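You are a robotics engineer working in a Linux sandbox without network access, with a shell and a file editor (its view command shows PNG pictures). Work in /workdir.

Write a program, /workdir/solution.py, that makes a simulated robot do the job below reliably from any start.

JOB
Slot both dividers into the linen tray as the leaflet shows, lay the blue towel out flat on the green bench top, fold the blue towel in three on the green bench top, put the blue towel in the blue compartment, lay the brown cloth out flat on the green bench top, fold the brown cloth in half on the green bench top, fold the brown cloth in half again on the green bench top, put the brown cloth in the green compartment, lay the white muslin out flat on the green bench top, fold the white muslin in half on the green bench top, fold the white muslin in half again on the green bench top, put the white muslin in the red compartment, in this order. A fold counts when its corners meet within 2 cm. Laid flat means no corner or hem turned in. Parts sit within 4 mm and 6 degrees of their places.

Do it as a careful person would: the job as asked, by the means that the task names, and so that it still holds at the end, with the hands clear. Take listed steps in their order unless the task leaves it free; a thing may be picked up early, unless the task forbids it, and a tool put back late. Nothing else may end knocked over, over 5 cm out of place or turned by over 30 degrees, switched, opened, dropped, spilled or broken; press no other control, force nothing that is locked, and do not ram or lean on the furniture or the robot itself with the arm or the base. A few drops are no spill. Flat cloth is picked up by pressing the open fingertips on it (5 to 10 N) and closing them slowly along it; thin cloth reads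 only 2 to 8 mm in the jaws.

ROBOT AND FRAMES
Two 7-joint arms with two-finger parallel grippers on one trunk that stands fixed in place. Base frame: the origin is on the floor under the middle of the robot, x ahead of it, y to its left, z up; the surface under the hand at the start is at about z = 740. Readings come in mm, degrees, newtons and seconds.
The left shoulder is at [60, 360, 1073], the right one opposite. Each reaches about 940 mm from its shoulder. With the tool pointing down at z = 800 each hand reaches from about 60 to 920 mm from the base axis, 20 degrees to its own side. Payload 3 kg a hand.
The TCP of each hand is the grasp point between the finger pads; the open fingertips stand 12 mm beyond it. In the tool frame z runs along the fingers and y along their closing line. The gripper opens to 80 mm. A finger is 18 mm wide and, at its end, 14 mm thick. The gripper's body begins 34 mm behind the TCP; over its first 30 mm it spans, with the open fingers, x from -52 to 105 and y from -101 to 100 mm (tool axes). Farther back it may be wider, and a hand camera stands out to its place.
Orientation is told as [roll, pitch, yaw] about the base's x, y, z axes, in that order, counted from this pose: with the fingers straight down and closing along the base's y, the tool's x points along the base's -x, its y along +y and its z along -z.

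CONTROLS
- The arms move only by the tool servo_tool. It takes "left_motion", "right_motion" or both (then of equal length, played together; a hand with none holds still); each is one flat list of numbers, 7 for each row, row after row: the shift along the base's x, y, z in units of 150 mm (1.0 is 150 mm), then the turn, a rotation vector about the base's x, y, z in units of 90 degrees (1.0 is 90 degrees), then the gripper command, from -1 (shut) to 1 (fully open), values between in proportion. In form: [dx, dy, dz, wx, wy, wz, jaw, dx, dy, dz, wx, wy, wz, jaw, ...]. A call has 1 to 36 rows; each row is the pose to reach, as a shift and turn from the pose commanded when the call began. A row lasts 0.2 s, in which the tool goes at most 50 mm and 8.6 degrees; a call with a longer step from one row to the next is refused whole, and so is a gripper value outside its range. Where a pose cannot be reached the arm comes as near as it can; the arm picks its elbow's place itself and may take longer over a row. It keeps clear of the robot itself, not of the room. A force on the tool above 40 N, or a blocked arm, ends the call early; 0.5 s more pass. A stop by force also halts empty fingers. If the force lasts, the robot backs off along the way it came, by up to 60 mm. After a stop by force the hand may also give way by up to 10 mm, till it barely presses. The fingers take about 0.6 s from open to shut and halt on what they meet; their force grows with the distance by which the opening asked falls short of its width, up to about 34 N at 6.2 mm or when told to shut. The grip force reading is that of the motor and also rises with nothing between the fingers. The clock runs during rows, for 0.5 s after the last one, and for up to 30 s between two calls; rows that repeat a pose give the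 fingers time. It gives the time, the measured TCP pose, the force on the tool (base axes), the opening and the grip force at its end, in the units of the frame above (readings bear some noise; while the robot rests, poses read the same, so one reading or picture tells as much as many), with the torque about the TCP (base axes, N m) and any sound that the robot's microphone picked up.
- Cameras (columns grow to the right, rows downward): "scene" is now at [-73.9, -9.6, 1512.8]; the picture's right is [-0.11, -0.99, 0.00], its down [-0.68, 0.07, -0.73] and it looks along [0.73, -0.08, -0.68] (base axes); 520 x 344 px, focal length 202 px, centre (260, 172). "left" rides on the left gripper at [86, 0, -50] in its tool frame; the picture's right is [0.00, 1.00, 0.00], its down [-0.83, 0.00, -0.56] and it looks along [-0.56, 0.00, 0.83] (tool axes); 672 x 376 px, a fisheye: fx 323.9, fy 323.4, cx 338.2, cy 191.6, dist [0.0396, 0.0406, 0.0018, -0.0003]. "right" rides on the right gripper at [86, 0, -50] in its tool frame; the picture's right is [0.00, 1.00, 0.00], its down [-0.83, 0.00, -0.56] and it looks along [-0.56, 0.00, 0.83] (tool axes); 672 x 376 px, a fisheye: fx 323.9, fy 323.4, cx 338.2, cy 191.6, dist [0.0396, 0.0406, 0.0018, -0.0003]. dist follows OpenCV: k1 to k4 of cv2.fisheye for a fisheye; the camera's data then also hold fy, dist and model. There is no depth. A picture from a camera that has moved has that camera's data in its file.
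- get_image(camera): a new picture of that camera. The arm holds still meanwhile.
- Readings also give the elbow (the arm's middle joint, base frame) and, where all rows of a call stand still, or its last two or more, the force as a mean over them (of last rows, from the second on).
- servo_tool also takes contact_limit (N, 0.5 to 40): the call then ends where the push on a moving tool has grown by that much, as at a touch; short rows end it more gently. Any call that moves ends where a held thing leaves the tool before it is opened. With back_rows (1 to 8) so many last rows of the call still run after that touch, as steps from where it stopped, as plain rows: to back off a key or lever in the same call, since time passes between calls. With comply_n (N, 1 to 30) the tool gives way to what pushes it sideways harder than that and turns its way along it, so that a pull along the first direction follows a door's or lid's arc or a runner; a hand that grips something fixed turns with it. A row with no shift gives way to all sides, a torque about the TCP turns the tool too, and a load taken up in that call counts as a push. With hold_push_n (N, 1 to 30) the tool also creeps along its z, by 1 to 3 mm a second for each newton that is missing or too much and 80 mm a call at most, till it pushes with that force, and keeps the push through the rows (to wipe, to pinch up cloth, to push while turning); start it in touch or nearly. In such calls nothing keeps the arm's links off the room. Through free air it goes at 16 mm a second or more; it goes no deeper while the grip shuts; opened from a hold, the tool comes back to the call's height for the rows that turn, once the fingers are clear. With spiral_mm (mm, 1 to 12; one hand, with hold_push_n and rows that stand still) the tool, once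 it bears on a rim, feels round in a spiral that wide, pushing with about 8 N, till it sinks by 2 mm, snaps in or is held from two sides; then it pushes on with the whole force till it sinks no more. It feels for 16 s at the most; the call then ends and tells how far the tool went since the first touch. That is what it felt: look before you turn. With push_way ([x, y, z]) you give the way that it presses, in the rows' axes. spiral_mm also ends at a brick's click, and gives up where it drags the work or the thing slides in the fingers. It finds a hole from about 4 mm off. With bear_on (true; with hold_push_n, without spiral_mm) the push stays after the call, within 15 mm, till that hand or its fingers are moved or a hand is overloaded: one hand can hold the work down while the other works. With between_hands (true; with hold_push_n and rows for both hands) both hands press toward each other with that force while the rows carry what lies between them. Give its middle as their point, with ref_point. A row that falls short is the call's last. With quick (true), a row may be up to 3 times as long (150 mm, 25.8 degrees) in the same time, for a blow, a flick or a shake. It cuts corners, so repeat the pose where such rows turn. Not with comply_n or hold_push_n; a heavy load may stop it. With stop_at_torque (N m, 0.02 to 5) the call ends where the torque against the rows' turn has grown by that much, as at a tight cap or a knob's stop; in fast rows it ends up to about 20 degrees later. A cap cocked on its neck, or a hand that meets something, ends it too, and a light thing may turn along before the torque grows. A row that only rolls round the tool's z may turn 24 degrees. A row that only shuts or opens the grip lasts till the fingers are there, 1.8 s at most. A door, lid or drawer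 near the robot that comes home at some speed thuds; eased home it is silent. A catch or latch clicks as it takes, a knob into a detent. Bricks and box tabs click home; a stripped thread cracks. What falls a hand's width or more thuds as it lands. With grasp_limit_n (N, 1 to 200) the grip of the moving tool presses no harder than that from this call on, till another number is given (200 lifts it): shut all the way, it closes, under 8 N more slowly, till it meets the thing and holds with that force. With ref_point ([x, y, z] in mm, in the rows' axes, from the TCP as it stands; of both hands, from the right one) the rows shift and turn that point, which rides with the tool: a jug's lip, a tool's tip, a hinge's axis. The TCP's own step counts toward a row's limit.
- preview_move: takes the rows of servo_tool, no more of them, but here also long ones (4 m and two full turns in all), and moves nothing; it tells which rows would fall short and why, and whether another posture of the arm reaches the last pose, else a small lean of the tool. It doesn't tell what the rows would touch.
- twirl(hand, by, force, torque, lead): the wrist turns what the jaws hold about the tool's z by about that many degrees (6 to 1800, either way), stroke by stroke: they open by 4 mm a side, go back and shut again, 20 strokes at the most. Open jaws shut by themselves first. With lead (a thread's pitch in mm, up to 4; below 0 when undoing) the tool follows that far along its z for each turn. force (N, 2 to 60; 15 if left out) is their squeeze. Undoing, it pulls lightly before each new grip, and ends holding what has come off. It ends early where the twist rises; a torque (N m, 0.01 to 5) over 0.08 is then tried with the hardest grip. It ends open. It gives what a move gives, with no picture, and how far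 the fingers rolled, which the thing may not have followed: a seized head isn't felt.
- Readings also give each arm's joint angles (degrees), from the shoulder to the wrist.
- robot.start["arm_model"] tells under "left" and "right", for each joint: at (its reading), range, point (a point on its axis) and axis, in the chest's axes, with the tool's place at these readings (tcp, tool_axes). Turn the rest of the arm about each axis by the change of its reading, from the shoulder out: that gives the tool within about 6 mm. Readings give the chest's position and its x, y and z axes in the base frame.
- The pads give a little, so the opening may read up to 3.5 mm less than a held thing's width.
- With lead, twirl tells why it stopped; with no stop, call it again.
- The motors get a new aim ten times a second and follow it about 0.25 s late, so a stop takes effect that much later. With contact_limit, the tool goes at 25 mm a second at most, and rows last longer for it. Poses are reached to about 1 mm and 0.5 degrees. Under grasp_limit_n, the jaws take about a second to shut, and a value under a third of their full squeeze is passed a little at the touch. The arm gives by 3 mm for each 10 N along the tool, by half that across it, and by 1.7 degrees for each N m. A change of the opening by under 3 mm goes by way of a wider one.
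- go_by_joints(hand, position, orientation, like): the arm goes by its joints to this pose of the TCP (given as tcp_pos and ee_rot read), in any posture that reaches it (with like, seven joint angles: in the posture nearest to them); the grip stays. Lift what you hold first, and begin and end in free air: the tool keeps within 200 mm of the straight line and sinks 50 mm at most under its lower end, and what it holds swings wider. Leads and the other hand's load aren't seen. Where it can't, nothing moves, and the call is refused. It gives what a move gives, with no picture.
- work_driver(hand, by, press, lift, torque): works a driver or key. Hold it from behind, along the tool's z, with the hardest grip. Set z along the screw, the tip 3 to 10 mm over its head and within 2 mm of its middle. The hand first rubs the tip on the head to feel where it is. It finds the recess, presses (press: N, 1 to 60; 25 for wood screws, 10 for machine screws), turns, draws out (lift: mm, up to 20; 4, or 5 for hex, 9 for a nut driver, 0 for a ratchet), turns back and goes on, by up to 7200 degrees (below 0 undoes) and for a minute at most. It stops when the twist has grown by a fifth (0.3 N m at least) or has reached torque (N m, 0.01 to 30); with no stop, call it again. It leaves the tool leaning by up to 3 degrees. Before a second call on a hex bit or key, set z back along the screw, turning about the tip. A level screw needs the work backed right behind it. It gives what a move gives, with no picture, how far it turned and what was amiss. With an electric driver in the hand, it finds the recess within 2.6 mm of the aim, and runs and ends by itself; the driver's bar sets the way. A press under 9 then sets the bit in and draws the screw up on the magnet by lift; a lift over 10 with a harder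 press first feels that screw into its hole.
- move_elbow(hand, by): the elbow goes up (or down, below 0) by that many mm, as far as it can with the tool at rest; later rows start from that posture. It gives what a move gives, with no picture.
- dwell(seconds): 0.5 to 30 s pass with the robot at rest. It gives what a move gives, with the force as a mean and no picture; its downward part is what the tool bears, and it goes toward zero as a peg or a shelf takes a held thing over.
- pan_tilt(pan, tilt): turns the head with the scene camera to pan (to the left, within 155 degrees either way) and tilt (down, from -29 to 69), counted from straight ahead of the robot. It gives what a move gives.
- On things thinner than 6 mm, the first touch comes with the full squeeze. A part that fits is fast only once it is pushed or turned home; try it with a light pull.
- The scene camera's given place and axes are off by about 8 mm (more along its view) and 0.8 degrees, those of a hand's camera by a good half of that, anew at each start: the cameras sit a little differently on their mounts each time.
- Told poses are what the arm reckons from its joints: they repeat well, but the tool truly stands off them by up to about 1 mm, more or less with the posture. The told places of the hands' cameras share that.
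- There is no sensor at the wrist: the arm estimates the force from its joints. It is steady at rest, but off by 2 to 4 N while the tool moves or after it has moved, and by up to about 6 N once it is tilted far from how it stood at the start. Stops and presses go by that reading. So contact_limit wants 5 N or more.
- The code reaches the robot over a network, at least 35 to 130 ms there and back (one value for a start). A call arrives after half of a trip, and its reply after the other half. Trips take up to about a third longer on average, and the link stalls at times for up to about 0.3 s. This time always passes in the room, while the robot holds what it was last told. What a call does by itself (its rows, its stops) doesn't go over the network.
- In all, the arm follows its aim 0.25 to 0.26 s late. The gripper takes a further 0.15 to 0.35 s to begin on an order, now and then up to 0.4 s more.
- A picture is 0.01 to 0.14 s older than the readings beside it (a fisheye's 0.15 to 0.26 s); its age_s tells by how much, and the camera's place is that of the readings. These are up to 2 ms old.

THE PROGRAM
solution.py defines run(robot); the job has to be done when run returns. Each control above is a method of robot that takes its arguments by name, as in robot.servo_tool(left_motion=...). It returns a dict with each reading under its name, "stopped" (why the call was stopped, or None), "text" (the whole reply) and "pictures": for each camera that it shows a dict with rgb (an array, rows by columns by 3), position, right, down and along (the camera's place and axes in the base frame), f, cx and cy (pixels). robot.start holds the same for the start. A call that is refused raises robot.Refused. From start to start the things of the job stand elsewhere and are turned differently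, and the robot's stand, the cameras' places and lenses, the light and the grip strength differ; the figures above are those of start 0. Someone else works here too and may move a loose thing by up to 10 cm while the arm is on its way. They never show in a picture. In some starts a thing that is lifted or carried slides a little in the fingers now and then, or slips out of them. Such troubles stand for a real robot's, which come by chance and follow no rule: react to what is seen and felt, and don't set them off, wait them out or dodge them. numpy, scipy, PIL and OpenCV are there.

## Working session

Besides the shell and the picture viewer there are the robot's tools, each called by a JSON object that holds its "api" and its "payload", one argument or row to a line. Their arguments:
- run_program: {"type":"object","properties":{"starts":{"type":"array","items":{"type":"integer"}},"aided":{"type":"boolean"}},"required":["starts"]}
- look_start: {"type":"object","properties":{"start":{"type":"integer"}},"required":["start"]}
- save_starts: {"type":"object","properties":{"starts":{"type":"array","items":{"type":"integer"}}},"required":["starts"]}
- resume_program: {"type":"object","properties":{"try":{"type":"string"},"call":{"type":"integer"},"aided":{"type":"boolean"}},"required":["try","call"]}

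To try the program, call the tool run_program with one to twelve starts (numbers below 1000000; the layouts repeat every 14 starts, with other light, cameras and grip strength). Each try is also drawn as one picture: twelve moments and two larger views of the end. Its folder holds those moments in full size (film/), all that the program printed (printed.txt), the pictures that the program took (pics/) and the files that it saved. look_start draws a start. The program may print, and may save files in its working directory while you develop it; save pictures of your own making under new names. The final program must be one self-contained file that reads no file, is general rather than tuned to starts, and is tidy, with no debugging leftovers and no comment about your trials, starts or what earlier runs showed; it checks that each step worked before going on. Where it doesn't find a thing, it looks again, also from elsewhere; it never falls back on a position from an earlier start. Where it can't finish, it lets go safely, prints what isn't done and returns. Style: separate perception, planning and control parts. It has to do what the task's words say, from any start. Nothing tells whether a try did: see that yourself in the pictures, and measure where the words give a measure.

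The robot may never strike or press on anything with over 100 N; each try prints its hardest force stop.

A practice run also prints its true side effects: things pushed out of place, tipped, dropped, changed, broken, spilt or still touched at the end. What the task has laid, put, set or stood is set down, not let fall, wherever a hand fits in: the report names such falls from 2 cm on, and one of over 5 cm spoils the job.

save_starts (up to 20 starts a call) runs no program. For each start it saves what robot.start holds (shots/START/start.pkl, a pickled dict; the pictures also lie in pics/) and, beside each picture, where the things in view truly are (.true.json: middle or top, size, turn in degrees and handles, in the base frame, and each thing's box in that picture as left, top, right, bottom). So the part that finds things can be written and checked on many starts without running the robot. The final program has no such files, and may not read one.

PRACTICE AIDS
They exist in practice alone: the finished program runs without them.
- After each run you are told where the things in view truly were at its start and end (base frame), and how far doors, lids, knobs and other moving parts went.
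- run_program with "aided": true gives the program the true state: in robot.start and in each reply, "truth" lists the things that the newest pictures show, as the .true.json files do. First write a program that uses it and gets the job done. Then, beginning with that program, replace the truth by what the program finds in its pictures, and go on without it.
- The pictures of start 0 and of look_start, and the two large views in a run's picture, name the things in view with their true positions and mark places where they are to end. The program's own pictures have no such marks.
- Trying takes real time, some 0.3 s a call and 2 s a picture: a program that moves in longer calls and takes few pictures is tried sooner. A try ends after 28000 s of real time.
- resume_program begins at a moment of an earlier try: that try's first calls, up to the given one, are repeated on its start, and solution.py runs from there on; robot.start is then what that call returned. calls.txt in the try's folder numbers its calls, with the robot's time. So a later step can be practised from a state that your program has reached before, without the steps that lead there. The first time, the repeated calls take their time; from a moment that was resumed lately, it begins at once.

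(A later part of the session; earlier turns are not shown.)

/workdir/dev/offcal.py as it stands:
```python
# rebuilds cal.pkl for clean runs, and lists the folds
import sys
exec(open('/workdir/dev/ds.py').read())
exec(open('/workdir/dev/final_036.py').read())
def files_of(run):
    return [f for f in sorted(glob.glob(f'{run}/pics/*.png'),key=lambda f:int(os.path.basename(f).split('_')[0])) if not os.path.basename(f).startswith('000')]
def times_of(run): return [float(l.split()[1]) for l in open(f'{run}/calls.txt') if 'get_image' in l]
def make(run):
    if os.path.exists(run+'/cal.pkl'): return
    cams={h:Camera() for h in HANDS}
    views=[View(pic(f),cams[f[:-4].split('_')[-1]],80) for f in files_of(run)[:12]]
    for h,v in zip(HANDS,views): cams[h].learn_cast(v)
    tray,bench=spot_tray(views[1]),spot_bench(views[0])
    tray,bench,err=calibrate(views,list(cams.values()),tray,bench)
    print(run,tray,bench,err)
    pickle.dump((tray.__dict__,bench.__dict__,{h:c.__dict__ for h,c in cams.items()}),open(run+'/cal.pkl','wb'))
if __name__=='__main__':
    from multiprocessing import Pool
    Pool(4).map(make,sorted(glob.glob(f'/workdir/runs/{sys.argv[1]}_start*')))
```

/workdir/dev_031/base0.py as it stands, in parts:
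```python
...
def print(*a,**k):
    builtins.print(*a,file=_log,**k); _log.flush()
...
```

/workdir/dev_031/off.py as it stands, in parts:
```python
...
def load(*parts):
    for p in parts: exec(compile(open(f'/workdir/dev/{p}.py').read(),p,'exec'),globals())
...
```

```bash
cd /workdir; cat dev/t_st.py; cat dev/t_cf.py; cat dev/bycall.py; grep -h STOWED runs/03[35]_*/log.txt | sed -E 's/.*STOWED//' | awk -F'[][]' '{print}' | grep -v -E "\[2[0-9][0-9], |\[3[0-9][0-9], " | cut -c1-170
```

```text
import sys,re
__name__='x'
exec(open('/workdir/dev/offcal.py').read())
from PIL import ImageDraw
tiles=[]
for run in sorted(glob.glob(f'/workdir/runs/{sys.argv[1]}_start*')):
    tray,bench,cams,es=load_run(run); T=times_of(run)
    for l in open(run+'/printed.txt'):
        m=re.match(r' *(\d+) s  (.*)',l)
        if not m or 'lies in its' not in m[2] or not any(c in m[2] for c in sys.argv[2].split(',')): continue
        t=int(m[1]); e=[e for e,tt in zip(es,T) if tt<t+1.1 and e['cam']=='right'][-1]
        cloth=[c for c in CLOTHS if c.name in m[2]][0]
        v=view_of(e,cams,60); c=tray.world(cloth.place); hx=200 if cloth.colour=='blue' else 105
        g=Grid(c[0]-hx,c[0]+hx,c[1]-105,c[1]+105,0.66)
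        rgb,s=v.sample(g.points(750.0))
        im=Image.fromarray(rgb.clip(0,255).astype('uint8').transpose(1,0,2)[::-1])
        ImageDraw.Draw(im).text((2,2),f"{run[-3:]} {t}",fill=(255,255,0)); tiles.append(im)
w,h=tiles[0].size; cols=1900//w
W=Image.new('RGB',(cols*w,(len(tiles)+cols-1)//cols*h))
for k,im in enumerate(tiles): W.paste(im,(k%cols*w,k//cols*h))
W.save('/tmp/a.png')
# fold measures of a clean run
import sys,re
__name__='x'
exec(open('/workdir/dev/offcal.py').read())
np.set_printoptions(precision=0,suppress=True,linewidth=200)
tiles=[]
def topview(views,mid,half=230):
    g=Grid(mid[0]-half,mid[0]+half,mid[1]-half,mid[1]+half,1.2)
    return [np.where(s[...,None],rgb,0)[::-1,::-1] for rgb,s in (v.sample(g.points(BENCH_Z+1)) for v in views)]
for run in sorted(glob.glob(f'/workdir/runs/{sys.argv[1]}_start*')):
    tray,bench,cams,es=load_run(run); es=[e for e in es]; T=times_of(run)
    for e,t in zip(es,T): e['t']=t
    pairs=overview_pairs(es); cloth=None;k=0
    for l in open(run+'/printed.txt'):
        m=re.match(r' *(\d+) s  (.*)',l)
        if not m: continue
        t,txt=int(m[1]),m[2]
        for c in CLOTHS:
            if c.name in txt: cloth=c
        if 'lies flat' in txt: k=0
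        elif 'is folded' in txt or 'not neat' in txt: k+=1
        else: continue
        if cloth.colour not in sys.argv[2]: continue
        a,b=[p for p in pairs if p[1]['t']<t+0.6][-1]
        views=[view_of(a,cams),view_of(b,cams)]
        o=find_cloth(views,cloth.colour,tray,bench); p=Panel.fit(o)
        size=np.array(cloth.size)
        for share,_ in cloth.folds[:k][:-1]: size=size[::-1]*[1,0.5] if share==1 else size*[1-share/2,1]
        if k: size=size*[1-cloth.folds[k-1][0]/2,1]
        s=np.sort(size)[::-1]
        print(run[-3:],t,cloth.colour,k,'BAD' if 'neat' in txt else '   ','flaw %.1f'%fold_flaw(o,p,size) if k else '','excess',o.box()[1]-s,'sides',p.sides,'gaps',p.gaps,'wavy %.1f'%p.waviness,'area %.3f'%(o.area/np.prod(size)),a['file'][-12:])
        if k>=int(sys.argv[3]) and k<=int(sys.argv[4]):
            im=Image.fromarray(topview(views,p.middle,200)[1].clip(0,255).astype('uint8')); from PIL import ImageDraw
            ImageDraw.Draw(im).text((2,2),f"{run[-3:]} {t} k{k} {'BAD' if 'neat' in txt else ''}",fill=(255,255,0)); tiles.append(im)
w,h=tiles[0].size; cols=6
W=Image.new('RGB',(cols*w,(len(tiles)+cols-1)//cols*h))
for k,im in enumerate(tiles): W.paste(im,(k%cols*w,k//cols*h))
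W.save('/tmp/a.png')
# bycall.py cols scale run:call,call ... -> v/m.png   (log call numbers of get_image; optional crop x0,y0,x1,y1 as run:calls:crop)
__name__='x'
exec(open('/workdir/dev/t_seg.py').read())
cols,sc=int(sys.argv[1]),float(sys.argv[2]); ims=[]
for spec in sys.argv[3:]:
    run,calls,*crop=spec.split(':'); es=load_run('/workdir/runs/'+run)[3]
    for c in calls.split(','):
        e=[e for e in es if e['call']==int(c)][0]; im=Image.open(e['file']).convert('RGB')
        if crop: im=im.crop(tuple(map(int,crop[0].split(','))))
        k=sc*672/im.width; im=np.array(im.resize((int(im.width*k),int(im.height*k)),Image.LANCZOS)); cv2.putText(im,f'{run[-7:]} {c}',(2,12),0,0.4,(255,0,0),1); ims.append(im)
H=max(i.shape[0] for i in ims); W=max(i.shape[1] for i in ims)
ims=[np.pad(i,((0,H-i.shape[0]),(0,W-i.shape[1]),(0,0))) for i in ims]; ims+=[0*ims[0]]*(-len(ims)%cols)
save('/workdir/v/m.png',np.vstack([np.hstack(ims[i:i+cols]) for i in range(0,len(ims),cols)]))
 ([[765, -564, 771], [765, -553, 760], [769, -557, 775], [767, -565, 771]], 0.24, 778.0) [ 852.  -489.2] [16, 9, 16, 2, 9, 16]
 ([[587, -545, 752], [590, -550, 752], [585, -547, 754], [600, -535, 760]], 0.23, 772.0) [ 669.3 -489.3] [6, 20, 6, 18, 3, 20]
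 ([[781, -452, 748], [787, -446, 759], [775, -450, 749], [791, -437, 751]], 0.25, 768.0) [ 855.5 -382.2] [14, 21, 16, 18, 6, 13]
 ([[774, -538, 780], [772, -531, 786], [768, -527, 779], [772, -532, 782]], 0.19, 798.0) [ 853.6 -484. ] [9, 7, 9, 7, 13, 4]
 ([[600, -552, 753], [598, -549, 757], [594, -546, 747], [597, -553, 750]], 0.27, 770.0) [ 670.4 -483.9] [5, 8, 11, 4, 10, 8]
 ([[787, -545, 775], [785, -545, 777], [780, -546, 768], [783, -543, 769]], 0.2, 802.0) [ 865.4 -482.3] [3, 4, 10, 7, 10, 8]
 ([[599, -544, 775], [600, -542, 773], [596, -541, 771], [603, -538, 780]], 0.23, 784.0) [ 682.5 -482. ] [3, 12, 5, 9, 6, 9]
 ([[780, -591, 759], [777, -601, 749], [774, -599, 748], [774, -601, 747]], 0.21, 768.0) [ 851.2 -535.4] [14, 2, 4, 17, 15, 4]
 ([[592, -602, 753], [591, -596, 748], [595, -604, 750], [593, -603, 751]], 0.27, 759.0) [ 668.2 -535.7] [8, 2, 9, 2, 5, 8]
 ([[781, -504, 756], [775, -547, 767], [852, -559, 770], [844, -550, 756]], 0.21, 792.0) [ 861. -488.] [45, 18, 78, 78, 91, 70]
 ([[771, -546, 747], [775, -547, 747], [772, -542, 749], [774, -542, 750]], 0.26, 761.0) [ 850.3 -481.8] [4, 2, 6, 6, 5, 6]
 ([[774, -442, 760], [784, -452, 764], [776, -450, 763], [780, -443, 747]], 0.25, 765.0) [ 850.5 -382.8] [15, 18, 8, 14, 9, 20]
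 ([[610, -443, 785], [612, -439, 792], [592, -438, 776], [599, -447, 779]], 0.19, 804.0) [ 667.7 -382.9] [8, 12, 26, 13, 21, 20]
 ([[773, -603, 751], [780, -604, 746], [770, -594, 755], [772, -601, 752]], 0.26, 765.0) [ 850.6 -534. ] [9, 8, 17, 2, 10, 10]
 ([[773, -548, 758], [781, -556, 747], [778, -552, 751], [774, -554, 759]], 0.26, 760.0) [ 853.2 -485.5] [16, 9, 6, 6, 9, 14]
 ([[601, -552, 756], [613, -539, 751], [595, -553, 747], [595, -552, 756]], 0.26, 770.0) [ 670.5 -486.4] [18, 9, 23, 6, 11, 23]
 ([[792, -550, 747], [792, -553, 750], [788, -557, 750], [794, -551, 759]], 0.26, 761.0) [ 859.9 -489. ] [4, 12, 6, 12, 9, 9]
 ([[788, -456, 747], [785, -455, 747], [782, -455, 747], [780, -450, 749]], 0.26, 761.0) [ 854.5 -385.5] [3, 6, 3, 10, 6, 7]
 ([[788, -557, 760], [775, -555, 747], [779, -555, 747], [793, -561, 753]], 0.27, 761.0) [ 851.8 -484.5] [18, 16, 4, 9, 16, 20]
 ([[781, -553, 749], [784, -552, 750], [775, -549, 747], [773, -549, 747]], 0.23, 776.0) [ 852.7 -485.2] [3, 2, 10, 9, 7, 12]
 ([[785, -562, 748], [785, -562, 749], [785, -559, 752], [789, -561, 747]], 0.27, 759.0) [ 852.2 -490.1] [1, 7, 4, 4, 5, 5]
 ([[782, -598, 747], [787, -602, 749], [783, -600, 758], [782, -599, 758]], 0.23, 773.0) [ 852. -535.] [7, 1, 10, 11, 11, 11]
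 ([[778, -546, 748], [786, -550, 747], [785, -546, 763], [777, -541, 748]], 0.27, 763.0) [ 851.8 -484.9] [9, 18, 17, 5, 17, 13]
 ([[775, -562, 747], [779, -558, 747], [774, -560, 758], [777, -566, 747]], 0.25, 764.0) [ 852.5 -488.6] [6, 13, 12, 4, 11, 8]
 ([[601, -544, 747], [598, -554, 753], [598, -559, 747], [599, -543, 747]], 0.25, 773.0) [ 669.4 -489.1] [12, 16, 8, 2, 15, 13]
```

```bash
cd /workdir; cat > /tmp/fk.py <<'EOF'
import pickle,glob,numpy as np
from scipy.spatial.transform import Rotation as R
d=pickle.load(open(sorted(glob.glob('shots/*/start.pkl'))[0],'rb')); m=d['arm_model']['right']
def fk(q):
    T=np.eye(4)
    for a,at,p,ax in zip(q,m['at'],m['point'],m['axis']):
        r=R.from_rotvec(np.radians(a-at)*np.array(ax)).as_matrix(); M=np.eye(4); M[:3,:3]=r; M[:3,3]=np.array(p)-r@p; T=T@M
    return (T@np.append(m['tcp'],1))[:3]+[0,0,1073]
goal=np.array([-30.3,6.6,13.4,99.3,-6.3,89.7,-15.9]); home=np.array(d['right_joint angles'])
for g in (goal,home):
  for q in ([-52.5,-82.2,109.5,145.1,143.9,22.6,-140],[-143.9,-55.1,109.9,41,51.7,120.3,-4],[-126.5,-62.2,120.6,78,54.7,69.5,-98]):
    q=np.array(q); P=np.array([fk(q+s*(g-q)) for s in np.linspace(0,1,21)]); u=P[-1]-P[0]; L=np.linalg.norm(u); u/=L
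    t=np.clip((P-P[0])@u,0,L); print(P[0].round(),P[-1].round(),'dev',np.linalg.norm(P-P[0]-t[:,None]*u,axis=1).max().round(),'zmin',P[:,2].min().round())
EOF
python3 /tmp/fk.py; grep -n "def waiting_pose" -A8 dev/p3b_cloth.py; grep -n "def overview_poses" -A8 dev/p3b_cloth.py; grep -n "go_by_joints" runs/0*/log.txt | cut -c1-250 | head
```

```text
[ 501. -164.  891.] [ 569. -541. 1131.] dev 360.0 zmin 891.0
[ 719. -222. 1151.] [ 569. -541. 1131.] dev 327.0 zmin 1131.0
[ 766. -177.  890.] [ 569. -541. 1131.] dev 342.0 zmin 890.0
[ 501. -164.  891.] [ 556. -314.  999.] dev 302.0 zmin 891.0
[ 719. -222. 1151.] [ 556. -314.  999.] dev 293.0 zmin 999.0
[ 766. -177.  890.] [ 556. -314.  999.] dev 339.0 zmin 890.0
7:def waiting_pose(hand):
8-    """Where a hand keeps out of the other's way."""
9-    return camera_pose((500, 540 * SIDE[hand], 1200), 0.0, 18.0)
10-
11-
12-def fingertip_depth(pose):
13-    """How far the lowest edge of the fingertips lies below the TCP."""
14-    lean = np.radians(np.linalg.norm(pose.lean))
15-    return FINGERTIP * np.cos(lean) + 9.0 * np.sin(lean)
3:def overview_poses(middle_y=0.0):
4-    return {hand: camera_pose((660, middle_y + 150 * SIDE[hand], 1220), 0.0, 18.0) for hand in HANDS}
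5-
6-
7-def waiting_pose(hand):
8-    """Where a hand keeps out of the other's way."""
9-    return camera_pose((500, 540 * SIDE[hand], 1200), 0.0, 18.0)
10-
11-
runs/037_start0/log.txt:29:   .  31   35.4 go_by_joints {'hand': 'right', 'position': [568.8866380598455, -540.0, 1128.2321026028221], 'orientation': [0.0, 16.00000000000001, 0.0], 'like': [3.8, -3.2, 1.5, 133.7, 0.1, 49.5, 5.3]} 
runs/037_start3/log.txt:95:   .  70  112.5 go_by_joints {'hand': 'right', 'position': [568.8866380598455, -540.0, 1128.2321026028221], 'orientation': [0.0, 16.00000000000001, 0.0], 'like': [-4.0, -12.0, -0.3, 136.4, -0.2, 55.6, -4.2]} 
runs/038_start9/log.txt:220:   . 139  219.7 go_by_joints {'hand': 'right', 'position': [568.8866380598455, -540.0, 1128.2321026028221], 'orientation': [0.0, 16.00000000000001, 0.0], 'like': [4.0, 1.2, -0.9, 121.4, -0.1, 57.3, 3.3]} 
```

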